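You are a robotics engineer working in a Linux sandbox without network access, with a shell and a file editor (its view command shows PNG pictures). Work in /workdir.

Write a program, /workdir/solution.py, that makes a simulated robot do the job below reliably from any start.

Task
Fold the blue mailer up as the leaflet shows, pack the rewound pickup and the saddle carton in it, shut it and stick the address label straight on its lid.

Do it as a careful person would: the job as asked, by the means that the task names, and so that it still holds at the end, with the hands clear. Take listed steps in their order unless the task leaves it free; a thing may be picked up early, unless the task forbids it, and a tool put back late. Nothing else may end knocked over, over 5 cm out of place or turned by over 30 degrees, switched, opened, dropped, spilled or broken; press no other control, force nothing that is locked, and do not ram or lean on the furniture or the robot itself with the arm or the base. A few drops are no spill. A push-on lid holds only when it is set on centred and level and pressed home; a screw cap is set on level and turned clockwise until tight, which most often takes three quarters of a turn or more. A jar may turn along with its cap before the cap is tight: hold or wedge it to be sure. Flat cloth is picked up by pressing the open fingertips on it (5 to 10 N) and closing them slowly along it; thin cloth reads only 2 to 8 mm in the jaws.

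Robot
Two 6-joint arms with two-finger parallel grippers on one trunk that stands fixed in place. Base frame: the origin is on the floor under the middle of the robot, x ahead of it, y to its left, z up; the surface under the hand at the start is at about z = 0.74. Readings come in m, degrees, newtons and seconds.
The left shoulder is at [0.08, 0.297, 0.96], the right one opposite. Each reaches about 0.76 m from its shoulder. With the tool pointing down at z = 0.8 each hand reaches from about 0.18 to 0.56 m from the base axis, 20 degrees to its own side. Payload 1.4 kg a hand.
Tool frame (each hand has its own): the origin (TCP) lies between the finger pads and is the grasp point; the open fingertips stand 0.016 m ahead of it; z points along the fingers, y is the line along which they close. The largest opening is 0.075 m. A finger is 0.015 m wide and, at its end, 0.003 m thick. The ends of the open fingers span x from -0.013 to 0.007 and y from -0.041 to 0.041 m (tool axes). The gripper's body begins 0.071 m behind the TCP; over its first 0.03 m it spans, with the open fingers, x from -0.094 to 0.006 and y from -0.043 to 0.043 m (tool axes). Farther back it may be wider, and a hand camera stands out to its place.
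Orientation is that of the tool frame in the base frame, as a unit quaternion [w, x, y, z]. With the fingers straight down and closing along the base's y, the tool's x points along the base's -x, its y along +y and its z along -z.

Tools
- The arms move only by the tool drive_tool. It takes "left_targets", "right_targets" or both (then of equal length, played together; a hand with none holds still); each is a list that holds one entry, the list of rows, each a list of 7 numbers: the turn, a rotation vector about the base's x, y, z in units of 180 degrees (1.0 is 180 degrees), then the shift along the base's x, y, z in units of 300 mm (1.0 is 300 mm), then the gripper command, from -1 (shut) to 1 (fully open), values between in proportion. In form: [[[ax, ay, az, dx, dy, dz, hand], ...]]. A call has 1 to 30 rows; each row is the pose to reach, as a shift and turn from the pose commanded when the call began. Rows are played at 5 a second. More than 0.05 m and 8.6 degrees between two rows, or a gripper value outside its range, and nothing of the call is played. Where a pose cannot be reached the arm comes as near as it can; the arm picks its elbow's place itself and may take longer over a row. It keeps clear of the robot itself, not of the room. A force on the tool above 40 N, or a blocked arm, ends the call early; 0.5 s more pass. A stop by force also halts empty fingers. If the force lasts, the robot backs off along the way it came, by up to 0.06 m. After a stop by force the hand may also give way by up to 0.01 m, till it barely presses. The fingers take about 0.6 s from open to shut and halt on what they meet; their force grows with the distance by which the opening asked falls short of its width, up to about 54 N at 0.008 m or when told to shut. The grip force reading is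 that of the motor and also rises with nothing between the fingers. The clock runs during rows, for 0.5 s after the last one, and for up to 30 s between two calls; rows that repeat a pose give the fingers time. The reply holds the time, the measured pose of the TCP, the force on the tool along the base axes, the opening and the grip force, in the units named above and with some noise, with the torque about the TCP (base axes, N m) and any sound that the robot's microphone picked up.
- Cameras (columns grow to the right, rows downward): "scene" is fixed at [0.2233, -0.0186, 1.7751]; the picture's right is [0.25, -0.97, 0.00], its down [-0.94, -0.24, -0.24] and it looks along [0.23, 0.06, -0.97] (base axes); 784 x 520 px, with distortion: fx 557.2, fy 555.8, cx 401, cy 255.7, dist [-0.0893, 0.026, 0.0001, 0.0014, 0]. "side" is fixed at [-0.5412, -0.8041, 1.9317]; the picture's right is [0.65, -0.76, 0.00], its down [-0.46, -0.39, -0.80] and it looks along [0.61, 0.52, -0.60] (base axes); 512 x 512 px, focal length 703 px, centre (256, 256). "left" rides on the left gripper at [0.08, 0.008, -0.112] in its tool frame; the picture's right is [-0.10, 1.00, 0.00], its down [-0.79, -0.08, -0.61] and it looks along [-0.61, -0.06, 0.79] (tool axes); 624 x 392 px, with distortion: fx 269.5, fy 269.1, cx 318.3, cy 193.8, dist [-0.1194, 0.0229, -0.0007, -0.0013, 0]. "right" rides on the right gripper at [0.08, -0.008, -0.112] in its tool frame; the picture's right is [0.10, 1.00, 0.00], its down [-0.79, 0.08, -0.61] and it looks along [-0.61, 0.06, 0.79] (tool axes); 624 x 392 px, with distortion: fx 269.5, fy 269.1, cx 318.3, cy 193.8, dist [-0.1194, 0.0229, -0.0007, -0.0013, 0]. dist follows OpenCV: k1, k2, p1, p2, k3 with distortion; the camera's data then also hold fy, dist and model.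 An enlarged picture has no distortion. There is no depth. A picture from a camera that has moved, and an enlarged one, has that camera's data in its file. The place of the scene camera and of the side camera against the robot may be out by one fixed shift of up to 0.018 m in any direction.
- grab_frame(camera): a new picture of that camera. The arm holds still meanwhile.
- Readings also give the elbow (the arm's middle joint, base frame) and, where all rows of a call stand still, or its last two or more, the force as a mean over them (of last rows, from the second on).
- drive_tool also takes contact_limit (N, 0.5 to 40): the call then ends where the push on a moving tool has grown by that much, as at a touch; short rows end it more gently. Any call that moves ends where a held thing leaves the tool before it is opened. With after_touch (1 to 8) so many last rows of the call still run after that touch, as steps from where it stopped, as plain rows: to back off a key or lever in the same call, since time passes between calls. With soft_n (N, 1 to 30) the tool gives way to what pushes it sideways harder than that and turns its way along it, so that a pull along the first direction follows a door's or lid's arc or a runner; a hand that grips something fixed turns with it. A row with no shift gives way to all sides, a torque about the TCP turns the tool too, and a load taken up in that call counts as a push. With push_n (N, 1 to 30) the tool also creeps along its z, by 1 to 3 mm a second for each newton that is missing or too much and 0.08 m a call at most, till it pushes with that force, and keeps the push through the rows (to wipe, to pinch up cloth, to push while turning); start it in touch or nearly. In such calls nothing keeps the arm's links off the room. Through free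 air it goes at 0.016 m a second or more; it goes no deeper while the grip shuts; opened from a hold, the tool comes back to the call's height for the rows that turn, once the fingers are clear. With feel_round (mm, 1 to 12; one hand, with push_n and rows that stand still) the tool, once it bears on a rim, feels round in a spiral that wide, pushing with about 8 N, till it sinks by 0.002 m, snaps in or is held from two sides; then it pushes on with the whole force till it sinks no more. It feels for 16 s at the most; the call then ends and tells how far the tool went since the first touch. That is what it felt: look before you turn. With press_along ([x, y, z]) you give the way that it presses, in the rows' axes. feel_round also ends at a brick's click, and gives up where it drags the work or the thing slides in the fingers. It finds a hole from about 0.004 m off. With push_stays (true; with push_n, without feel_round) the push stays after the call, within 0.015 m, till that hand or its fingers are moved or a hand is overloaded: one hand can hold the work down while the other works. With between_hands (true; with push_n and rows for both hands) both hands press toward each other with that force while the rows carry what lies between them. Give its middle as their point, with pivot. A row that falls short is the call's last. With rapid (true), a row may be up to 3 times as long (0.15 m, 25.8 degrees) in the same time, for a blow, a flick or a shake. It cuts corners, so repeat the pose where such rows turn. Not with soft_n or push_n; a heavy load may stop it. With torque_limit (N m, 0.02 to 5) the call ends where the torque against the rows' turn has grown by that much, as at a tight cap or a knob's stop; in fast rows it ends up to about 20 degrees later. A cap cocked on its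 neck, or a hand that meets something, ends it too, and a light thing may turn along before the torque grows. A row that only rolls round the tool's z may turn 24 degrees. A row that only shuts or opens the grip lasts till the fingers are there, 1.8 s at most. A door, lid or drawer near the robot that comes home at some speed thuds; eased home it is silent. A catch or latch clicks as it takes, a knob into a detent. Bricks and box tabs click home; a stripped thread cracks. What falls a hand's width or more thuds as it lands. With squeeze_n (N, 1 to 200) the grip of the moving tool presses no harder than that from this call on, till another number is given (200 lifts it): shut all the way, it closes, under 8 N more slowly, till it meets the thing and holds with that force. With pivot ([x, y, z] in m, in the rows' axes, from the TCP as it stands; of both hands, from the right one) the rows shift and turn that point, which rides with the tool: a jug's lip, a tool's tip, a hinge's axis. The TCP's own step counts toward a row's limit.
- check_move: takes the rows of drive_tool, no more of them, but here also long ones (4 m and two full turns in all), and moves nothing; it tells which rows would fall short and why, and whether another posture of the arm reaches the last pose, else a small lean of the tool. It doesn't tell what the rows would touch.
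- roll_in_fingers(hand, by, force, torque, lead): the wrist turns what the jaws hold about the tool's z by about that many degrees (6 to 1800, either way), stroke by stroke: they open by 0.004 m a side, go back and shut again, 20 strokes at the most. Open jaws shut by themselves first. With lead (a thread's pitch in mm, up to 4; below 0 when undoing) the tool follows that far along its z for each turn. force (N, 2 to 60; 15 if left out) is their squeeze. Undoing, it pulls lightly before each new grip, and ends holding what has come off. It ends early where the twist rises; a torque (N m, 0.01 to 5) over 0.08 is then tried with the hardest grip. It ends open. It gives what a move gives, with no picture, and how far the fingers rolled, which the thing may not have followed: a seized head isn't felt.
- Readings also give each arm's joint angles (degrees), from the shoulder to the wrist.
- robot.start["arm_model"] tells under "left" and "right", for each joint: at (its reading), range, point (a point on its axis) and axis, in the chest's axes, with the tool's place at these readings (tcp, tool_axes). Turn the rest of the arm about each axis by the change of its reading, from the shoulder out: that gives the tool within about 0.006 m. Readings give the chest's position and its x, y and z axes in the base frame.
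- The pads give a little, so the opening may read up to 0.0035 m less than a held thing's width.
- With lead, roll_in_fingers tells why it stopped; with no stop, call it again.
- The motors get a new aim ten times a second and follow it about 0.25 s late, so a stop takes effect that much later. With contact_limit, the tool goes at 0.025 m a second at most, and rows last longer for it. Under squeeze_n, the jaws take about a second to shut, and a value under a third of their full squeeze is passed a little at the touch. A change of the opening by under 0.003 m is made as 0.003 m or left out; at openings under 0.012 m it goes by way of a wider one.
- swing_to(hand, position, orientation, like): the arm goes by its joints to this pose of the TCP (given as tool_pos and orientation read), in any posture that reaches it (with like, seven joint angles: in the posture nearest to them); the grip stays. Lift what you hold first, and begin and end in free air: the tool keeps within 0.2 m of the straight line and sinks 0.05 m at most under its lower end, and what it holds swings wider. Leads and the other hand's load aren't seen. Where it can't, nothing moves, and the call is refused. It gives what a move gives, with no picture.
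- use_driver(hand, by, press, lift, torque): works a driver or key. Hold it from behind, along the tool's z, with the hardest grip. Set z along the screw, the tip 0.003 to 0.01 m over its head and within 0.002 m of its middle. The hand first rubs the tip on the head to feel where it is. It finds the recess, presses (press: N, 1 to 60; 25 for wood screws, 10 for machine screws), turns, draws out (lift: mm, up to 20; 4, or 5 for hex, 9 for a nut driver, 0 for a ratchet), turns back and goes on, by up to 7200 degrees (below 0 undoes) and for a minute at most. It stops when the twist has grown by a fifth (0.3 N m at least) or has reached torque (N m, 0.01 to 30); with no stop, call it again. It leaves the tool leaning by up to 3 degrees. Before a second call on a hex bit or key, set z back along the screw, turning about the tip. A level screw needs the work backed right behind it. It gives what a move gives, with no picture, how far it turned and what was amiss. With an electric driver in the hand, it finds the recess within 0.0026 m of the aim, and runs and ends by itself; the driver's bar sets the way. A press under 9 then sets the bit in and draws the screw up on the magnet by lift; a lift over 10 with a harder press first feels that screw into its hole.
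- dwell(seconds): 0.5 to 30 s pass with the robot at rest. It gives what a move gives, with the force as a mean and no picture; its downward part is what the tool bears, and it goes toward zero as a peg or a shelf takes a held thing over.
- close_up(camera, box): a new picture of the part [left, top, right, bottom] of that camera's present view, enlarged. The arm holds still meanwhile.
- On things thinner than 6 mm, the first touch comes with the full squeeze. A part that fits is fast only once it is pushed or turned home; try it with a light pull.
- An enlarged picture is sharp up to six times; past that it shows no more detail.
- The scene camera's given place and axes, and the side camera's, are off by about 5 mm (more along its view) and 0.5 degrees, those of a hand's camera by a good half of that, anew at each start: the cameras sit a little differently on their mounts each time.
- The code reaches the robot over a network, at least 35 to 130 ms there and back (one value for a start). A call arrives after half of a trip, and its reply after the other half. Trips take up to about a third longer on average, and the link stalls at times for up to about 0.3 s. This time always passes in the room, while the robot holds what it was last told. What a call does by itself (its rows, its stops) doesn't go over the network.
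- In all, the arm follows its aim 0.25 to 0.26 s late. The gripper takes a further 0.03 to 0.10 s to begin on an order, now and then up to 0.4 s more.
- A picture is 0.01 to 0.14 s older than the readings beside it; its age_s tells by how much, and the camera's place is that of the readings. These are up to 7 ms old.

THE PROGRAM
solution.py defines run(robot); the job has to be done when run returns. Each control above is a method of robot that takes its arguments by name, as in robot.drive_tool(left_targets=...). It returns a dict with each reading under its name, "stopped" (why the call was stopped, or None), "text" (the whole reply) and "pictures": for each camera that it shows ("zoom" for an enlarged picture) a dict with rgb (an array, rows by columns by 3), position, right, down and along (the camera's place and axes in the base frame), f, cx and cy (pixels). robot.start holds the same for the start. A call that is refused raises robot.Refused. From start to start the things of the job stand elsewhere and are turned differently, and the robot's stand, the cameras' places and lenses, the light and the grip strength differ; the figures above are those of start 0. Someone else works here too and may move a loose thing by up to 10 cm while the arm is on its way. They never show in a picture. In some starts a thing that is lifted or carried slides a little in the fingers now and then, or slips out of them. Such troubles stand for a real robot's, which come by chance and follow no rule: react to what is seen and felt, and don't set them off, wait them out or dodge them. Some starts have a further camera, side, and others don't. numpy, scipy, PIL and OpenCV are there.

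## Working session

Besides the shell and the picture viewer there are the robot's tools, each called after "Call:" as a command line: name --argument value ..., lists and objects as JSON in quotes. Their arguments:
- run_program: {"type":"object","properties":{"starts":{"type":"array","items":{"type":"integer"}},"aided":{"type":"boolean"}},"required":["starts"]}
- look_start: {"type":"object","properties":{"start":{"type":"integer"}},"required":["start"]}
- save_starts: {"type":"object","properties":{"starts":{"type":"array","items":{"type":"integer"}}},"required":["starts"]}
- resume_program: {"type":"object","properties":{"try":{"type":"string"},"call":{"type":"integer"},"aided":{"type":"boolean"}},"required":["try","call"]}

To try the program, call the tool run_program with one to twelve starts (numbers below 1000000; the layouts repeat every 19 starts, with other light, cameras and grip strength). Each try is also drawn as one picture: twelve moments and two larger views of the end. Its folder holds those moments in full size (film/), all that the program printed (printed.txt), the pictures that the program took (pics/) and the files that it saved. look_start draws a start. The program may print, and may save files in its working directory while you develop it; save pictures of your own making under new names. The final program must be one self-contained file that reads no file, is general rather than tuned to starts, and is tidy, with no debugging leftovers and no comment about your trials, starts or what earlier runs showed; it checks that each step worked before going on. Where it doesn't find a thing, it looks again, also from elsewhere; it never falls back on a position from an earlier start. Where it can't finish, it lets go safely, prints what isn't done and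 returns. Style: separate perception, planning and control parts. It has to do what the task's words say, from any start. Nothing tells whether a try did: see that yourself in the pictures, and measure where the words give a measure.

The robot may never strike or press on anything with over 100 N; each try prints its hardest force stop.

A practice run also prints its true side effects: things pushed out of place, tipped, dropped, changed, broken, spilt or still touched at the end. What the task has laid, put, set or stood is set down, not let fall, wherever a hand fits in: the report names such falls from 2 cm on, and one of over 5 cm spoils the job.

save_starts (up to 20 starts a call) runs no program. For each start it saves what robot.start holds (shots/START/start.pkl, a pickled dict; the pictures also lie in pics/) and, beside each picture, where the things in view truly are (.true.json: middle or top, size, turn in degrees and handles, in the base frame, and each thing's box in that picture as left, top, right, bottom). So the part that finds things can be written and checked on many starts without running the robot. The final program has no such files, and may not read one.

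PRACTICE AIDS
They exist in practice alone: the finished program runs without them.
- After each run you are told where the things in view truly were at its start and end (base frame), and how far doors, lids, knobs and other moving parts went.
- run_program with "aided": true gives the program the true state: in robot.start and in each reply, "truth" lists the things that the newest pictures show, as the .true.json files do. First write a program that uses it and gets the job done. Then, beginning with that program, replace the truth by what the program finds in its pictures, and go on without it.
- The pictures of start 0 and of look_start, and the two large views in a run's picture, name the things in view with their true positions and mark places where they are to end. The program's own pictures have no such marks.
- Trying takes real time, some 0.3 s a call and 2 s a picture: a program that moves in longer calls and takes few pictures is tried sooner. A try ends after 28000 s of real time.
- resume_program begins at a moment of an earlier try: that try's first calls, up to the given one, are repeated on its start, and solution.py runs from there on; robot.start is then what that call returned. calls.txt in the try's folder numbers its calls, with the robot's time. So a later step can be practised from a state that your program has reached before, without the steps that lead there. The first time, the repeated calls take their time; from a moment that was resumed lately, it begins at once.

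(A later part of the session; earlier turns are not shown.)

Call:
resume_program --try "084_start1" --call 320 --aided true

```text
start 1: the program ran to its end; ended at 1369 s after 206 calls; force stops 0; side effects: none; picture: runs/089_start1/film.png
truly, at the start (base frame, m): blue mailer middle [0.305, -0.059, 0.741], turned -92.0 degrees; rewound pickup middle [0.241, 0.216, 0.748], turned -56.0 degrees; blue mailer inside top [0.309, -0.059, 0.743], turned -92.0 degrees; saddle carton middle [0.501, 0.115, 0.748], turned 38.0 degrees; address label middle [0.454, -0.279, 0.815], turned -86.0 degrees; blue mailer right back ear middle [0.38, -0.164, 0.741], turned to 0.0 degrees (shut 90.0, open 0.0); blue mailer left inner wall middle [0.312, 0.117, 0.741], turned to -0.0 degrees (shut 90.0, open 0.0); blue mailer left wall top middle [0.311, 0.086, 0.741], turned to -0.0 degrees (shut 90.0, open 0.0); blue mailer left outer wall middle [0.309, 0.053, 0.741], turned to -0.0 degrees (shut 90.0, open 0.0); blue mailer right outer wall middle [0.3, -0.171, 0.741], turned to -0.0 degrees (shut 90.0, open 0.0); blue mailer right wall top middle [0.299, -0.204, 0.741], turned to -0.0 degrees (shut 90.0, open 0.0); blue mailer right inner wall middle [0.298, -0.235, 0.741], turned to -0.0 degrees (shut 90.0, open 0.0); blue mailer left front ear middle [0.23, 0.046, 0.741], turned to -0.0 degrees (shut 90.0, open 0.0); blue mailer left back ear middle [0.388, 0.04, 0.741], turned to 0.0 degrees (shut 90.0, open 0.0); blue mailer right lid wing middle [0.461, -0.158, 0.741], turned to 0.0 degrees (shut 90.0, open 0.0); blue mailer back wall middle [0.385, -0.062, 0.741], turned to -0.0 degrees (shut 90.0, open 0.0)
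truly, at the end (base frame, m): blue mailer middle [0.395, 0.04, 0.741], turned -88.0 degrees; rewound pickup middle [0.382, 0.043, 0.751], turned 93.0 degrees; blue mailer inside top [0.399, 0.04, 0.743], turned -88.0 degrees; saddle carton middle [0.417, 0.036, 0.751], turned -87.0 degrees; address label middle [0.369, 0.093, 0.802], turned -115.0 degrees; machine head middle [0.309, -0.541, 0.763], turned -86.0 degrees; machine head middle [0.309, -0.595, 0.763], turned -96.0 degrees; machine head middle [0.309, -0.645, 0.763], turned -87.0 degrees; label feeder middle [0.497, -0.276, 0.777], turned -86.0 degrees; machine head middle [0.309, -0.699, 0.763], turned -93.0 degrees; blue mailer left wall top middle [0.392, 0.12, 0.8], turned to 79.3 degrees (shut 90.0, open 0.0); blue mailer left front ear middle [0.362, 0.119, 0.769], turned to 89.5 degrees (shut 90.0, open 0.0); blue mailer left outer wall middle [0.392, 0.124, 0.771], turned to 89.6 degrees (shut 90.0, open 0.0); blue mailer left inner wall middle [0.392, 0.117, 0.773], turned to 99.8 degrees (shut 90.0, open 0.0); blue mailer left lid wing middle [0.393, 0.113, 0.776], turned to 89.0 degrees (shut 90.0, open 0.0); ukulele neck middle [0.21, -0.752, 0.767], turned -90.0 degrees
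truly, parts that move: blue mailer right back ear turns from 90 (shut) to 0 (open) degrees: 0 at the start, 0 to 89.5 on the way, 89.4 at the end; blue mailer left inner wall turns from 90 (shut) to 0 (open) degrees: -0 at the start, -0 to 99.8 on the way, 99.8 at the end; blue mailer left wall top turns from 90 (shut) to 0 (open) degrees: -0 at the start, -0 to 79.6 on the way, 79.3 at the end; blue mailer left outer wall turns from 90 (shut) to 0 (open) degrees: -0 at the start, -0 to 89.6 on the way, 89.6 at the end; blue mailer right outer wall turns from 90 (shut) to 0 (open) degrees: -0 at the start, -0 to 89.6 on the way, 89.6 at the end; blue mailer right wall top turns from 90 (shut) to 0 (open) degrees: -0 at the start, -0 to 80.4 on the way, 80.4 at the end; blue mailer right inner wall turns from 90 (shut) to 0 (open) degrees: -0 at the start, -0 to 99.1 on the way, 98.8 at the end; blue mailer left front ear turns from 90 (shut) to 0 (open) degrees: -0 at the start, -0 to 89.5 on the way, 89.5 at the end
from 084_start1/ck_pack.pkl
fold_flaps:418 OK 162s
[424] shut the lid: the fingers missed the card.
FAILED shut_lid [464] Trouble('could not shut the lid') 60s
[498] shut the lid: the fingers missed the card.
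[506] shut the lid: the fingers missed the card.
[514] shut the lid: the fingers missed the card.
[522] shut the lid: the fingers missed the card.
label:490 FAILED finish [526] Trouble('could not shut the lid') 110s
```

```bash
cd /workdir; grep -E "push|seen" runs/089_start1/log0.txt | cut -c1-170 | head -4; cat runs/089_start1/log1.txt runs/089_start1/log.txt | cut -c1-170
```

```text
[324] seen l d[1,1,-2]y0 
[329] seen r d[1,1,-1]y1 
[354] push 6.8N H[1,-3,0]r[1,0,-1]o2.4 r[-7,14,143] e[3,11,3] F[-3,2,6] o0.0 M[-1,-1]y-1t0 tuck=122/120
[358] seen r d[1,0,1]y-2 tuck=73
===== shut_lid
cost 1.8
WAY left shut_stroke[1,15,-1] (404,33,-89) 15@-180c180 26@-126c174 39@-115c171 15@-180c180
[422] seen l d[-1,4,2]y0 
[423] 5/5 l[1,45,157] e[1,13,21] F[-1,-2,9] o38.5 M[0,-2]y-0t6 
[424] 5/5 l[0,34,205] e[0,-1,1] F[-2,-2,-1] o41.5 M[0,-2]y-0t0 
Trying again to shut the lid: the fingers missed the card.
[427] seen s d[-1,-6,1]y-0 
cost 1.8
WAY left shut_stroke[1,15,-1] (403,34,-89) 15@180c-180 26@-126c174 39@-115c171 15@180c-180
[429] seen l d[2,5,-1]y-0 
[430] 5/5 l[-1,28,135] e[-1,-4,-1] F[-2,-2,3] o38.7 M[-1,-2]y0t0 lid=7/0
[431] push 4.0N l[-2,13,125] e[-1,-2,-5] F[2,4,3] o36.2 M[-1,-2]y0t0 lid=12/14
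[432] push 4.0N l[-2,-1,117] e[-2,-2,-1] F[2,3,5] o35.8 M[-1,-2]y0t0 lid=24/28
[433] push 3.2N l[-2,-12,106] e[-1,0,2] F[2,1,4] o35.8 M[-1,-2]y0t0 lid=36/42
  !![434] stopped in row 3 (left hand): the held thing left the tool; the commanded pose is now the measured one ['stopped in row 3 (left hand): the held thing left the t
[435] push 2.5N l[-1,-22,92] e[-1,-2,2] F[-3,-2,6] o33.9 M[-1,-2]y0t0 lid=52/56
[436] push 2.6N l[-2,-30,74] e[-1,-5,-2] F[2,0,4] o33.9 M[0,-2]y0t0 lid=70/68
[437] push 2.2N l[-1,-32,65] e[-1,-4,-1] F[0,0,5] o33.9 M[0,-1]y0t0 lid=77/76
[438] push 1.9N l[-1,-34,68] e[-1,-1,-1] F[-2,-2,2] o40.5 M[0,-1]y0t0 lid=76/76
[439] push 1.6N l[0,-40,72] e[1,3,0] F[-2,-2,1] o51.7 M[0,-2]y0t0 lid=76/78
[440] push 1.8N l[1,-44,70] e[1,7,2] F[-1,0,2] o60.7 M[0,-2]y0t0 lid=80/84
[441] push 7.6N l[0,-45,58] e[1,8,5] F[-2,-1,10] o60.6 M[0,-2]y0t0 lid=91/96
[442] push 8.5N l[-1,-43,58] e[0,10,5] F[2,1,10] o60.6 M[0,-2]y0t0 lid=91/96
[444] 2/2 l[-3,-54,80] e[-2,0,-5] F[-1,0,-1] o60.7 M[0,-2]y0t0 
[445] seen l d[2,-4,0]y0 lid=92
CK 445 445
WAY left press_stroke[0,90] (405,30,-89) 0@-180c-90
[448] seen l d[-3,-1,2]y-0 lid=84!92
[449] 1/1 l[2,-31,118] e[2,-1,-3] F[2,2,0] o0.0 M[1,1]y-0t0 lid=92/91
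[450] 5/5 l[-2,-32,65] e[-2,-2,-4] F[2,4,-1] o0.0 M[1,1]y-0t0 
[451] 1/1 l[-2,-31,117] e[-2,-1,-4] F[-1,-1,-1] o0.0 M[1,1]y-0t0 
[452] seen l d[-1,0,0]y0 lid=84!92
CK 452 452
WAY left press_stroke[0,90] (403,34,-89) 0@-180c-90
[454] seen l d[0,0,0]y0 lid=84!92
[455] 1/1 l[-1,-31,117] e[-1,-1,-3] F[0,0,-1] o0.0 M[1,0]y-0t0 lid=92/91
[456] 5/5 l[-2,-32,63] e[-2,-2,-7] F[1,0,-1] o0.0 M[1,0]y-0t0 
[457] 1/1 l[-1,-31,115] e[-1,-1,-5] F[-1,0,0] o0.0 M[1,0]y-0t0 
[458] seen l d[0,-1,0]y-0 lid=84!91
CK 458 458
WAY left press_stroke[0,90] (403,34,-89) 0@-180c-90
[460] seen l d[0,0,0]y0 lid=84!91
[461] 1/1 l[-1,-30,117] e[-1,0,-3] F[0,-1,0] o0.0 M[0,0]y-0t0 lid=91/91
[462] 5/5 l[-2,-31,64] e[-2,-1,-6] F[0,0,-2] o0.0 M[0,0]y-0t0 
[463] 1/1 l[-1,-31,117] e[-1,-1,-4] F[0,0,-1] o0.0 M[0,0]y-0t0 
[464] seen l d[0,-1,0]y-0 lid=84!91
CK 464 464
  File "solution.py", line 2769, in do
    print('=====',name); getattr(j,name)(); checkpoint(j,j.rig,name); marks.append(f'{name}:{j.rig.robot.n}')
                         ~~~~~~~~~~~~~~~^^
  File "solution.py", line 2545, in shut_lid
    self.achieve("shut the lid", self.is_shut, step)
    ~~~~~~~~~~~~^^^^^^^^^^^^^^^^^^^^^^^^^^^^^^^^^^^^
  File "solution.py", line 2368, in achieve
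    raise Trouble(f"could not {aim}")
<run_path>.Trouble: could not shut the lid

CK fail 464
===== label
cost 3.3
[468] spot feeder right True [ 495.2 -288.7] -87 d [-5.  -4.4] true [497, -276, 777] -86 t0
[469] 4/4 r[326,26,87] e[0,1,4] F[-1,-3,2] o0.1 M[0,0]y0t0 lid=91/84
[470] 4/4 r[325,47,169] e[0,-1,-3] F[0,0,-1] o0.1 M[0,0]y0t0 lid=91/84
[472] seen r d[-1,1,-1]y0 lid=92
[473] UNSEEN s d[0,0,0]y-0 lid=92
label amiss (array([55.1, 46.8]), 27) exp [ 22.   19.8 124.4] (array([ 19.6,  17.3, 126. ]), 0, 57)
WAY right stick_stroke[(54,20,-1)] (403,34,-89) 41@-85c-15
[474] 7/7 r[-61,-48,79] e[0,1,3] F[-1,1,0] o0.1 M[0,0]y0t0 
[476] UNSEEN l d[0,0,0]y-0 lid=92
[477] seen s d[1,0,0]y0 lid=92
[478] pin 36@-170c-29  l[13,21,57] e[-7,-4,-7] F[-2,-3,21] o0.0 M[0,0]y-0t0 
WAY left press_stroke[15,90] (403,34,-89) 15@-90c-90
[483] seen l d[1,0,2]y-0 lid=86!92
[484] 1/1 l[23,35,123] e[1,0,1] F[-2,-1,0] o0.0 M[-1,0]y-0t0 lid=92/91
[488] 60/60 l[21,-34,68] e[-1,-1,-3] F[3,5,-2] o38.1 M[-1,0]y-0t0 
[489] 1/1 l[21,-34,117] e[-1,-1,-5] F[-1,0,-2] o38.1 M[-1,0]y-0t0 
[490] seen l d[0,2,-2]y0 lid=68!92
CK 490 490
CK label 490
===== finish
[494] seen s d[-1,-2,0]y0 lid=62
cost 0.5
WAY left shut_stroke[1,0,-1] (403,34,-89) 31@-90c180 34@-90c-180 22@-90c-180 0@-180c180
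[496] seen l d[0,3,0]y-0 lid=68!92
[497] 5/5 l[-6,-46,65] e[-6,-11,-11] F[-1,-1,0] o36.2 M[0,-2]y-0t0 lid=92/68
[498] 5/5 l[0,-98,103] e[0,1,-2] F[1,0,1] o42.1 M[0,-2]y-0t0 lid=92/68
Trying again to shut the lid: the fingers missed the card.
[502] seen s d[0,-3,0]y0 lid=62
cost 0.5
WAY left shut_stroke[1,0,-1] (403,34,-89) 31@-90c180 34@-90c180 22@-90c180 0@-180c180
[504] seen l d[0,4,0]y-0 lid=68!92
[505] 5/5 l[-6,-45,65] e[-6,-10,-12] F[-1,-2,0] o37.0 M[0,-1]y0t0 lid=92/68
[506] 5/5 l[1,-98,104] e[1,1,-1] F[1,1,0] o43.0 M[0,-1]y0t0 lid=92/68
Trying again to shut the lid: the fingers missed the card.
[510] seen s d[0,-4,0]y0 lid=62
cost 0.5
WAY left shut_stroke[1,0,-1] (403,34,-89) 31@-90c-180 34@-90c-180 22@-90c-180 0@-180c-180
[512] seen l d[-1,3,0]y-0 lid=68!92
[513] 5/5 l[-6,-46,65] e[-6,-11,-11] F[-1,-1,1] o37.0 M[0,-1]y0t0 lid=92/68
[514] 5/5 l[2,-99,103] e[2,1,-2] F[0,1,0] o43.0 M[0,-1]y0t0 lid=92/68
Trying again to shut the lid: the fingers missed the card.
[518] seen s d[1,-3,0]y0 lid=62
cost 0.5
WAY right shut_stroke[1,0,1] (403,34,-89) 31@-90c0 34@-90c0 22@-90c0 0@-180c0
[520] seen r d[7,0,1]y0 OFF[-7,1]y-1 lid=61!92
[521] 5/5 r[6,-42,72] e[6,-11,-13] F[2,-1,0] o38.5 M[-7,1]y-1t0 lid=92/61
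[522] 5/5 r[0,-91,119] e[0,1,-3] F[4,-1,-1] o41.5 M[-7,1]y-1t0 lid=92/61
Trying again to shut the lid: the fingers missed the card.
[526] seen s d[-7,0,-1]y-0 lid=62
  File "solution.py", line 2601, in finish
    self.shut_lid()
    ~~~~~~~~~~~~~^^
  File "solution.py", line 2545, in shut_lid
    self.achieve("shut the lid", self.is_shut, step)
    ~~~~~~~~~~~~^^^^^^^^^^^^^^^^^^^^^^^^^^^^^^^^^^^^
  File "solution.py", line 2368, in achieve
    raise Trouble(f"could not {aim}")
<run_path>.Trouble: could not shut the lid

CK fail 526
```

```bash
cd /workdir && wc -l src/*.py dev/*.py && cat src/70_job.py | head -500
```

```text
   102 src/10_geometry.py
   158 src/20_things.py
   143 src/30_arm.py
   307 src/40_perception.py
   167 src/45_tracking.py
   208 src/50_planning.py
   594 src/55_strokes.py
   189 src/57_places.py
   178 src/60_control.py
   574 src/70_job.py
    23 dev/a1.py
    17 dev/a2.py
    14 dev/a3.py
    27 dev/a4.py
    52 dev/a5.py
    18 dev/a6.py
    21 dev/a7.py
    14 dev/a8.py
    50 dev/a9.py
    14 dev/b1.py
    15 dev/b2.py
    18 dev/b3.py
    25 dev/b4.py
     8 dev/b5.py
    17 dev/b6.py
    12 dev/c1.py
     5 dev/c2.py
     8 dev/c3.py
   162 dev/cal.py
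    18 dev/d1.py
    21 dev/dry.py
    18 dev/e1.py
    28 dev/e10.py
    25 dev/e11.py
    22 dev/e12.py
    22 dev/e13.py
    12 dev/e14.py
    14 dev/e15.py
    13 dev/e16.py
    12 dev/e17.py
     9 dev/e18.py
     6 dev/e19.py
    24 dev/e2.py
     7 dev/e20.py
    12 dev/e21.py
    10 dev/e22.py
     6 dev/e23.py
     6 dev/e24.py
    11 dev/e24d.py
     7 dev/e25.py
    10 dev/e26.py
    14 dev/e27.py
     8 dev/e28.py
    17 dev/e29.py
    26 dev/e3.py
    18 dev/e30.py
    18 dev/e31.py
     5 dev/e32.py
     5 dev/e33.py
     9 dev/e34.py
     4 dev/e35.py
     4 dev/e36.py
     5 dev/e37.py
    12 dev/e38.py
    19 dev/e39.py
    23 dev/e4.py
    16 dev/e40.py
    17 dev/e41.py
    29 dev/e42.py
     3 dev/e5.py
    27 dev/e6.py
    27 dev/e7.py
    26 dev/e8.py
    20 dev/e9.py
     4 dev/ed.py
    21 dev/fake.py
     2 dev/full.py
    23 dev/geom0.py
    57 dev/harness.py
   164 dev/job.py
    91 dev/lib0.py
    43 dev/lib1.py
    47 dev/lib2.py
    27 dev/lib3.py
    13 dev/mont.py
     9 dev/off.py
     5 dev/r.py
     4 dev/sv.py
    10 dev/t1.py
    15 dev/t2.py
     5 dev/t3.py
    12 dev/t4.py
     6 dev/t5.py
     6 dev/t6.py
    15 dev/t7.py
    29 dev/t8.py
    16 dev/v1.py
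    21 dev/v2.py
    13 dev/v3.py
    14 dev/v4.py
     7 dev/vw.py
    22 dev/x.py
  4506 total
# ======================================================================================
# The job: finding things, moving about, holding and shifting the mailer
# ======================================================================================

CALIBRATION_POSES = [(0, 0, 0, 0, 170), (25, 30, 80, -30, 110), (-20, -30, 70, 30, 120), (30, -25, -20, 0, 100),
                     (-15, 30, -70, 20, 120), (20, 0, -100, -20, 130), (-25, 0, 20, 40, 90), (35, 10, 110, 0, 90)]
LOOKOUTS = ((400, 250, 990), (400, 60, 990))
HAUNTS = {"leaflet": ((660, 0), 220, np.arange(-110, -69, 3)), "feeder": ((450, -330), 220, np.arange(-150, -29, 6))}


class Worker:
    """What all steps share: what is known of the things, and moves through free air."""

    def __init__(self, robot):
        self.rig = Rig(robot)
        self.room = Room()
        self.mailer = Mailer(pose(WORK_AREA))
        self.doubts = dict.fromkeys(PANELS, 1.0)
        self.fast = {}
        self.things = {}
        self.packed = {}
        self.pins = {}

    def note(self, name, frame):
        self.things[name], self.room.blocks[name] = frame, obstacle(name, frame)

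    def outlooks(self):
        """Pictures of the whole table: from above with the arms out of the way, then from each hand."""
        rig = self.rig
        for hand in HANDS:
            self.park(hand, FULL_OPENING)
        yield rig.look("scene")
        for hand in HANDS:
            for x, y, z in LOOKOUTS:
                self.go(hand, natural_pose(rig.arms[hand], (x, -SIDE[hand] * y, z), 20), FULL_OPENING)
                yield rig.look(hand)
                yield rig.look("scene")
            self.park(hand, FULL_OPENING)

    def find(self, name, *haunts):
        """Look for a thing in some regions (middle, reach, yaws), from one place after another."""
        for view in self.outlooks():
            for haunt in haunts:
                frame = find_figure(view, FIGURES[name], *haunt)
                if frame is not None:
                    return frame
        raise Trouble(f"the {name} is not to be seen")

    def survey(self):
        """Find the table's edges and the things on it."""
        self.room = Room(self.room.blocks, *table_edges(next(self.outlooks())))
        for name, haunt in HAUNTS.items():
            self.note(name, self.find(name, haunt))
        for name in ITEMS:
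            self.note(name, self.find(name, ((400, self.room.left_edge - 230), 240, np.arange(0, 180, 8))))

    def calibration_pose(self, hand, pitch, sideways, roll, x, height):
        """A pose from which a hand's camera sees the flat blank, as near to a given attitude as there is room for."""
        arm, s = self.rig.arms[hand], SIDE[hand]
        for share in np.arange(1, 0, -0.1):
            position = np.maximum(self.mailer.point(x, 30, height + 40 * (1 - share)), (340 - 40 * share, -np.inf, 0))
            tip = natural_pose(arm, position, share * pitch, share * sideways * s, share * roll * s)
            q, slack = arm.solve(tip)
            balls = arm.balls(q[None], FULL_OPENING)
            if slack > 4 and self.room.slack(balls, self.mailer)[0] > 12 and (balls[0, :, 2] - BALL_RADII).min() > TABLE + 60:
                return tip
        return None

    def calibrate(self):
        """Look at the flat blank from all round, to learn what the arms' readings and the cameras' data are off by."""
        rig, calibration = self.rig, self.rig.calibration

        def sight(view, reach):
            found = read_blank(view, self.mailer.point(0, 0), reach, yaw_of(self.mailer.frame) + np.arange(-8, 9, 2))
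            calibration.sightings += [(view, found[1])] if found else []
            return found

        self.mailer = Mailer(self.find("blank", ((330, 0), 240, np.arange(-150, -29, 3))))
        for hand in HANDS:
            self.park(hand, FULL_OPENING)
        self.mailer = Mailer((sight(rig.look("scene", self.mailer.point(0, 60), 260), 21) or [self.mailer.frame])[0])
        for hand in HANDS:
            for tip in (self.calibration_pose(hand, *wish) for wish in CALIBRATION_POSES):
                if tip is not None:
                    self.go(hand, tip, FULL_OPENING)
                    view = rig.look(hand)
                    calibration.fingertips[hand] += [(view, *found) for found in open_fingertips(view)]
                    sight(view, 45)
            self.park(hand, FULL_OPENING)
        if min(sum(view.hand == hand for view, _ in calibration.sightings) for hand in HANDS) < 4:
            raise Setback("the blank was not seen often enough")
        self.mailer = Mailer(calibration.solve(self.mailer.frame))

    def fit(self, view, mailer):
        """Take the mailer as a picture has it; gives whether it was made out near a guess."""
        solid = np.concatenate([view.arms] + [spheres_in(name, mailer.frame @ berth) for name, berth in self.packed.items()])
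        doubts = {name: max(doubt, 2 + 3 * (mailer.angles[name] > 8)) for name, doubt in self.doubts.items()}
        fast = self.fast | ({} if mailer.angles["base"] else {"base": 0})
        guess = mailer.moved(flat_pose(*mailer.frame[:2, 3], yaw_of(mailer.frame), TABLE)).folded(fast)
        sight = see_mailer(view, guess, solid, doubts | dict.fromkeys(fast, 1e-6))
        if sight.good:
            self.mailer = sight.levelled(self.rig.tip(view.hand)[:3, 3] if view.hand else mailer.point(0, 0)).folded(fast)
            self.doubts = sight.doubts
        return sight.good

    def observe(self, camera):
        rig = self.rig
        return self.fit(rig.look(camera) if camera in HANDS else rig.look(camera, self.mailer.point(0, 20, 40), 230), self.mailer)

    def check(self, hand, shift=np.inf):
        """Make sure that the mailer is as it is believed to be, by a hand's camera or else from above."""
        was = self.mailer.frame
        if not self.observe(hand) and not self.observe("scene"):
            raise Setback("the mailer is not as expected")
        if np.linalg.norm((self.mailer.frame - was)[:2, 3]) + 1.5 * np.linalg.norm(turn_between(was, self.mailer.frame)) > shift:
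            raise Setback("the mailer has moved")

    def locate(self):
        """Find the mailer wherever it is, with its loose creases more and more in doubt."""
        for looks, view in enumerate(self.outlooks()):
            self.doubts = {name: max(doubt, min(5 + 5 * looks, 12)) for name, doubt in self.doubts.items()}
            frame = search_figure(view, card_figure(self.mailer), self.mailer.point(0, 0), 180, yaw_of(self.mailer.frame) + np.arange(-60, 61, 4))[0]
            view = view if view.hand else self.rig.look("scene", apply(frame, (0, 20, 40)), 230)
            if self.fit(view, self.mailer) or self.fit(view, self.mailer.moved(frame)):
                return
        raise Trouble("the mailer cannot be made out")

    def go(self, hand, goal, opening):
        rig = self.rig
        for _ in range(3):
            self.come_free(hand)
            rig.settle(hand)
            start = rig.tip(hand), rig.grip[hand]
            if rig.follow(hand, plan_route(rig.arms[hand], self.room, self.mailer, start, (goal, opening), rig.claims(OTHER[hand]))):
                return
        raise Setback(f"the {hand} arm does not get through")

    def draw_back(self, hand, distances, enough):
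        """Move a hand back or up by the least of some distances that gives it enough room, or else the most room."""
        rig, arm = self.rig, self.rig.arms[hand]
        tip = rig.tip(hand)
        poses = np.array([pose(away * unit(up * Z - tip[:3, 2])) @ tip for away in distances for up in (1, 0, 4)])
        q, reach = arm.solve(poses)
        slack = np.where(reach > 2, self.room.slack(arm.balls(q, rig.grip[hand]), self.mailer, others=rig.claims(OTHER[hand])), -99)
        if slack.max() > -1:
            rig.follow(hand, [Stop(poses[np.argmax(np.minimum(slack, enough))], self.mailer, rig.grip[hand], speed=70)])

    def come_free(self, hand):
        """Draw the fingers back if they may be touching the card."""
        if self.room.slack(self.rig.balls(hand), self.mailer)[0] < -1:
            self.draw_back(hand, (20, 40, 60), 4)

    def let_go(self):
        """Take both hands off the mailer and up, without trusting what is believed of it."""
        for hand in HANDS:
            self.unpin(hand)
            if self.rig.tip(hand)[2, 3] < self.mailer.top() + 40:
                self.draw_back(hand, (130, 100, 70, 40), 0)

    def park(self, hand, opening=0.0):
        self.unpin(hand)
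        goal = natural_pose(self.rig.arms[hand], (300, -SIDE[hand] * 430, 1000), 14)
        if np.linalg.norm((goal - self.rig.tip(hand))[:3, 3]) > 30:
            self.go(hand, goal, opening)

    def unpin(self, hand):
        if hand in self.pins:
            self.rig.follow(hand, self.pins.pop(hand)[1:])


class Handler(Worker):
    """Carries out the ways of doing a step, with the other hand holding the mailer."""

    def make_room(self, hand, stops):
        """Take the other hand away if it is near these stops."""
        if OTHER[hand] not in self.pins and gaps(swept(self.rig.arms[hand], stops[::2]), self.rig.claims(OTHER[hand])).min() < 35:
            self.park(OTHER[hand])

    def pinning(self, hand):
        """The spheres of the other arm if it holds the card down."""
        return self.rig.claims(OTHER[hand]) if OTHER[hand] in self.pins else None

    def still_helps(self, way, stops):
        """Whether the other hand presses the card down well enough for a way's stops where it is."""
        rig, hand = self.rig, OTHER[way.hand]
        old, arm, room = self.pins.get(hand, [None])[0], rig.arms[way.hand], self.room
        return (old and any(np.linalg.norm(old.mailer.point(x, y) - old.pose[:3, 3]) < 12 for x, y, _ in way.spots)
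                and all(room.slack(rig.balls(hand), stop.mailer, old.touch)[0] > -3 for stop in stops[::2])
                and plan_stroke(arm, room, stops) + 1 > plan_stroke(arm, room, stops, rig.claims(hand)))

    def help_with(self, way):
        """Have the other hand hold the mailer as a way needs it, or go out of the way."""
        hand, stops = OTHER[way.hand], sum(way.strokes(self.mailer), [])
        if not way.spots and not way.holds:
            self.park(hand)
        elif not self.still_helps(way, in_place(stops)):
            help_ = best_help(self.rig.arms, self.room.lenient(), way, stops)[1]
            if help_ is None:
                raise Setback("no way to hold the mailer")
            for either in HANDS:
                self.unpin(either)
            self.pin(hand, help_) if way.spots else self.hold(help_)

    def pin(self, hand, pin):
        self.approach(hand, [Stop(pose(15 * Z) @ pin.pose, self.mailer)])
        pin = pin.at(self.mailer.frame)
        self.rig.follow(hand, [Stop(pin.pose, self.mailer, 0, -Z, speed=30), pin])
        self.pins[hand] = [pin, Stop(pin.pose, self.mailer, speed=40), Stop(pose(15 * Z) @ pin.pose, self.mailer)]

    def hold(self, way):
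        """Have a hand do a way's strokes but for leaving the card."""
        self.approach(way.hand, sum(self.choose([way])[1], []))
        take, there, back = self.choose([way])[1]
        self.take_up(way.hand, take)
        self.play(way.hand, there, hold=3)
        self.pins[way.hand] = (take + there)[-1:] + back

    def choose(self, ways, others=None):
        """The best of some ways and its strokes."""
        cost, way, strokes = best_way(self.rig.arms, self.room.lenient(), self.mailer, ways, others)
        if way is None:
            raise Setback("no way to reach the card")
        return way, strokes

    def way_for(self, *steps):
        """The way to do the first of some steps, after sliding the mailer to a better place if need be."""
        for attempt in range(5):
            cost, way, _ = best_way(self.rig.arms, self.room, self.mailer, steps[0](self.mailer), helped=True)
            if cost < 7 + 2 * attempt or attempt == 4:
                break
            goal = place_for(self.rig.arms, self.room, self.mailer, steps)
            slide = None if goal is None or np.allclose(goal, self.mailer.frame) else self.carrying(holding_ways(self.mailer), goal)
            if slide is None:
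                break
            self.perform(slide)
        if way is None:
            raise Setback("no place for the mailer where the card can be reached")
        return way

    def carrying(self, ways, goal):
        """The best of some grips, with the mailer slid to a place or as near to it as one grip allows."""
        for share in (1, 0.75, 0.5, 0.3) if goal is not None else ():
            part_way = blend(self.mailer.frame, goal, share)
            way = best_way(self.rig.arms, self.room, self.mailer, [carried(way, part_way) for way in ways])[1]
            if way:
                return way
        return None

    def approach(self, hand, stops):
        """Bring a hand to the first of some stops and look at the mailer from there."""
        self.unpin(hand)
        self.make_room(hand, stops)
        self.go(hand, stops[0].pose, stops[0].opening)
        self.check(hand, 24)

    def take_up(self, hand, stops):
        """Play the stops that take up the card; make sure that it is between the fingers, or else that it did not block them."""
        was = self.mailer
        self.play(hand, stops, hold=4)
        if self.rig.opening(hand) < 1 if grips(stops) else np.linalg.norm((self.rig.tip(hand) - stops[-1].pose)[:3, 3]) > 12:
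            self.play(hand, stops[::-1])
            self.expect(was)
            raise Setback("the fingers missed the card")

    def play(self, hand, stops, hold=1):
        if stops:
            self.rig.follow(hand, stops, hold)
            self.expect(stops[-1].mailer)

    def push(self, hand, stops, holding):
        self.rig.push(hand, stops, holding)
        self.expect(stops[-1].mailer)

    def expect(self, mailer):
        self.doubts |= {name: 12.0 for name in PANELS if abs(mailer.angles[name] - self.mailer.angles[name]) > 4}
        self.mailer = mailer

    def loosen(self, panel):
        """Pry up a panel that is too near the table for a finger to get under it."""
        for _ in range(3):
            if self.mailer.rise(panel) < (12 if panel.endswith("inner") else 5):
                self.perform(self.choose(pry_ways(self.mailer, panel))[0])

    def perform(self, way, seconds=0, finish=None):
        """Take up the card, bend it, hold it so for a while or finish it off, and leave it."""
        hand, other = way.hand, OTHER[way.hand]
        if way.lifts:
            self.loosen(way.lifts)
        slides = not np.allclose(way.strokes(self.mailer)[-1][-1].mailer.frame, self.mailer.frame)
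        self.unpin(hand)
        self.help_with(way)
        self.approach(hand, sum(self.choose([way], None if slides else self.pinning(hand))[1], []))
        take, there, back = self.choose([way], None if slides else self.pinning(hand))[1]
        self.take_up(hand, take)
        if slides:
            self.park(other)
        holding = self.pins[other][0] if way.pushes and way.holds else None
        self.push(hand, there, holding) if way.pushes else self.play(hand, there)
        if grips(take) and self.rig.opening(hand) < 1:
            raise Setback("the card slipped out of the fingers")
        if seconds:
            self.rig.wait(seconds)
        if finish:
            finish(hand, there[-1])
        if holding:
            self.rig.follow(other, [holding], hold=0)
        self.play(hand, back)
        self.check(hand)

    def achieve(self, aim, done, step, tries=4):
        """Do a step until its aim is reached; after a setback, take stock first."""
        for _ in range(tries):
            if done():
                return
            try:
                step()
            except Setback as setback:
                print(f"Trying again to {aim}: {setback}.")
                self.let_go()
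                self.locate()
        if not done():
            raise Trouble(f"could not {aim}")


# ======================================================================================
# The job: folding, packing and labelling
# ======================================================================================

class Packer(Handler):
    """Picks up the things that are to be packed and sets them down."""

    def spot(self, name, camera, reach=30, yaws=np.arange(-24, 25, 8)):
        """Look for a thing round where it was, and take it as this camera has it; gives whether it was seen."""
        was = self.things[name]
        frame = find_figure(self.rig.look(camera), FIGURES[name], was[:3, 3], reach, yaw_of(was) + yaws)
        if frame is not None:
            self.note(name, frame)
        return frame is not None

    def search(self, name):
        """Find a thing that is not where it was."""
        self.note(name, self.find(name, *((self.things[name][:3, 3], reach, np.arange(0, 180, 8)) for reach in (130, 400))))
        self.stow(name)

    def stow(self, name):
        """Count a thing as packed if it lies within the box's walls."""
        berth = inverse(self.mailer.frame) @ self.things[name]
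        if self.fast and (np.abs(apply(berth, box_corners(SIZES[name]))[:, :2]) < (HALF_WIDTH + 4, HALF_DEPTH + 8)).all():
            self.packed[name] = berth
            del self.room.blocks[name]

    def picks(self, name):
        """The ways in which a thing can be picked up where it lies, once the mailer is out of the way."""
        elsewhere = self.mailer.moved(pose((2000, 0, TABLE)))
        return [way for way in pick_ways(name, self.things[name]) if best_way(self.rig.arms, self.room, elsewhere, [way])[1]]

    def holds(self, hand, name):
        return abs(self.rig.opening(hand) + 1 - SIZES[name][1]) < 3.5

    def fetch(self, way):
        """Grip a thing where the hand's camera sees it and lift it; gives its pose in the hand."""
        hand, (name, was, pitch, roll, _) = way.hand, way.details
        above = way.strokes(self.mailer)[0][0]
        self.park(OTHER[hand])
        self.unpin(hand)
        self.go(hand, above.pose, above.opening)
        if self.spot(name, hand) and np.linalg.norm((self.things[name] - was)[:3, 3]) < 15:
            take, lift, _ = pick_stroke(self.mailer, name, self.things[name], pitch, roll)
            self.play(hand, take, hold=4)
            self.play(hand, lift)
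            if self.holds(hand, name):
                return inverse(take[-1].pose) @ self.things[name]
            self.play(hand, take[::-1])
        self.search(name)
        raise Setback(f"the {name} was not where it had been")

    def transfer(self, way):
        """Take a thing to its place."""
        hand, arm, name = way.hand, self.rig.arms[way.hand], way.details[0]
        in_hand, (_, (_, *there), back) = self.fetch(way), way.strokes(self.mailer)
        del self.room.blocks[name]
        arm.load = apply(in_hand, box_corners(np.maximum(np.subtract(SIZES[name], 18), 0), (0, 0, 12))[::2])
        self.go(hand, there[0].pose, there[0].opening)
        arm.load = NO_LOAD
        if not back[0].apart and self.observe(hand):
            there, back = ([stop.at(self.mailer.frame) for stop in stops] for stops in (there, back))
        self.play(hand, there)
        arrived = self.holds(hand, name)
        self.play(hand, back[:1], hold=3)
        self.play(hand, back[1:])
        placed = back[0].pose @ in_hand
        self.note(name, flat_pose(*placed[:2, 3], yaw_of(placed), TABLE))
        if not arrived:
            self.search(name)
            raise Setback(f"the {name} slipped out of the fingers")
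        self.stow(name)

    def better_places(self, name):
        """Places to set a thing aside, if it lies where the work will be."""
        now = max(FAR_ENOUGH - distance_from_work(self.mailer, self.things[name]), 0) / 12
        return [place for place in parking_places(self.rig.arms["left"], self.room, self.mailer, name) if place[1] < now - 2.5]

    def clear_table(self):
        for name in sorted(ITEMS, key=lambda name: distance_from_work(self.mailer, self.things[name])):
            self.achieve(f"set the {name} aside", lambda: not self.better_places(name),
                         lambda: self.transfer(self.choose(transfer_ways(self.picks(name), self.better_places(name)[:40:2]))[0]))

    def pack(self):
        def step(name):
            picks = self.picks(name)
            return lambda mailer: transfer_ways(picks, berths(mailer, name))

        for name in ITEMS:
            self.achieve(f"pack the {name}", lambda: name in self.packed,
                         lambda: self.transfer(self.way_for(*(step(name) for name in ITEMS if name not in self.packed))), 5)


class Job(Packer):
    """The steps of the leaflet."""

    def get_ready(self):
        self.survey()
        self.achieve("calibrate", lambda: self.rig.arms["left"].zero_error.any(), self.calibrate, 3)
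        self.survey()

    def fold(self, name, least, steps, seconds, tries=3):
        """Bend a crease, in the first of some steps' ways, until it rests at an angle."""
        self.achieve(f"fold the {name}", lambda: self.mailer.angles[name] > least, lambda: self.perform(self.way_for(*steps), seconds), tries)

    def settled(self, *names):
        """Take some creases to stay as they are, since from now on they are hard to see."""
        self.fast |= {name: self.mailer.angles[name] for name in names}

    def raise_walls(self):
        self.fold("back", 32, (raise_ways, lay_ways), 8, 5)
        self.achieve("raise the front wall", lambda: self.mailer.angles["front"] > 28 and self.mailer.angles["base"] < 10, self.lay_down, 5)
        self.fold("front", 72, (front_ways, overfold_ways), 15)
        self.fold("back", 70, (overfold_ways,), 15)

    def lay_down(self):
        if self.mailer.angles["base"] < 10:
            self.perform(self.way_for(tip_ways))
        ways = lay_ways(self.mailer)
        goal = place_for(self.rig.arms, self.room, ways[0].strokes(self.mailer)[-1][-1].mailer, [front_ways, overfold_ways])
        self.perform(self.carrying(ways, goal) or self.choose(ways)[0])

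    def fold_ears(self):
        for side, wall in itertools.product(HANDS, ("back", "front")):
            self.fold(f"{side} {wall} ear", 72, (functools.partial(ear_ways, wall=wall, side=side),), 4)
        self.settled(*EARS["front"], *EARS["back"])

    def roll_sides(self):
        for side in HANDS:
            self.achieve(f"latch the {side} wall", lambda: f"{side} inner" in self.fast, functools.partial(self.roll_side, side))
        self.fast |= {"front": 89.5, "back": 91}

    def roll_side(self, side):
        steps = [functools.partial(ways, side=side) for ways in (stand_ways, roll_ways)]
        if self.mailer.angles[f"{side} outer"] < 25:
            self.perform(self.way_for(*steps), 4)
        self.perform(self.way_for(steps[1]), finish=functools.partial(self.latch, side))

    def latch(self, side, hand, pinch):
        """Pinch a rolled wall so that its tab lies over the slot; then lightly, and slide down it to drag the tab in."""
        def at(down, opening, force=0.0):
            return Stop(pose(-down * Z) @ pinch.pose, self.mailer, opening, -force * Z, speed=30)

        rig, clicks = self.rig, self.rig.clicks
        for squeeze in (11, 9, 14):
            rig.follow(hand, [at(0, 0)], 5)
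            rig.follow(hand, [at(0, 15)], 3)
            rig.follow(hand, [at(0, 0)], 8, squeeze_n=squeeze)
            for force in LATCH_FORCES:
                rig.follow(hand, [at(force / 2.5, 0, force)], 2)
                if rig.clicks > clicks or pinch.pose[2, 3] - rig.tip(hand)[2, 3] > 10:
                    break
            rig.follow(hand, [at(14, 0), at(14, 15), at(0, 15)], squeeze_n=200)
            if rig.clicks > clicks:
                self.fast |= dict.fromkeys(side_parts(side), 90)
                return

    def fold_flaps(self):
        self.fold("tuck", 54, (tuck_ways,), 5)
        self.settled("tuck")
        for side in HANDS:
            self.fold(f"{side} wing", 80, (functools.partial(wing_ways, side=side),), 4)
            self.settled(f"{side} wing")

    def is_shut(self):
        return self.mailer.angles["lid"] > 85

    def shut_lid(self):
        def step():
            if self.mailer.angles["lid"] < 66:
                peels = self.peels()
                self.perform(self.way_for(shut_ways, lambda mailer: stick_ways(mailer, peels)), 15)
            self.perform(self.choose(press_ways(self.mailer, [(0, -30, 0)]))[0])

        self.achieve("shut the lid", self.is_shut, step)
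```

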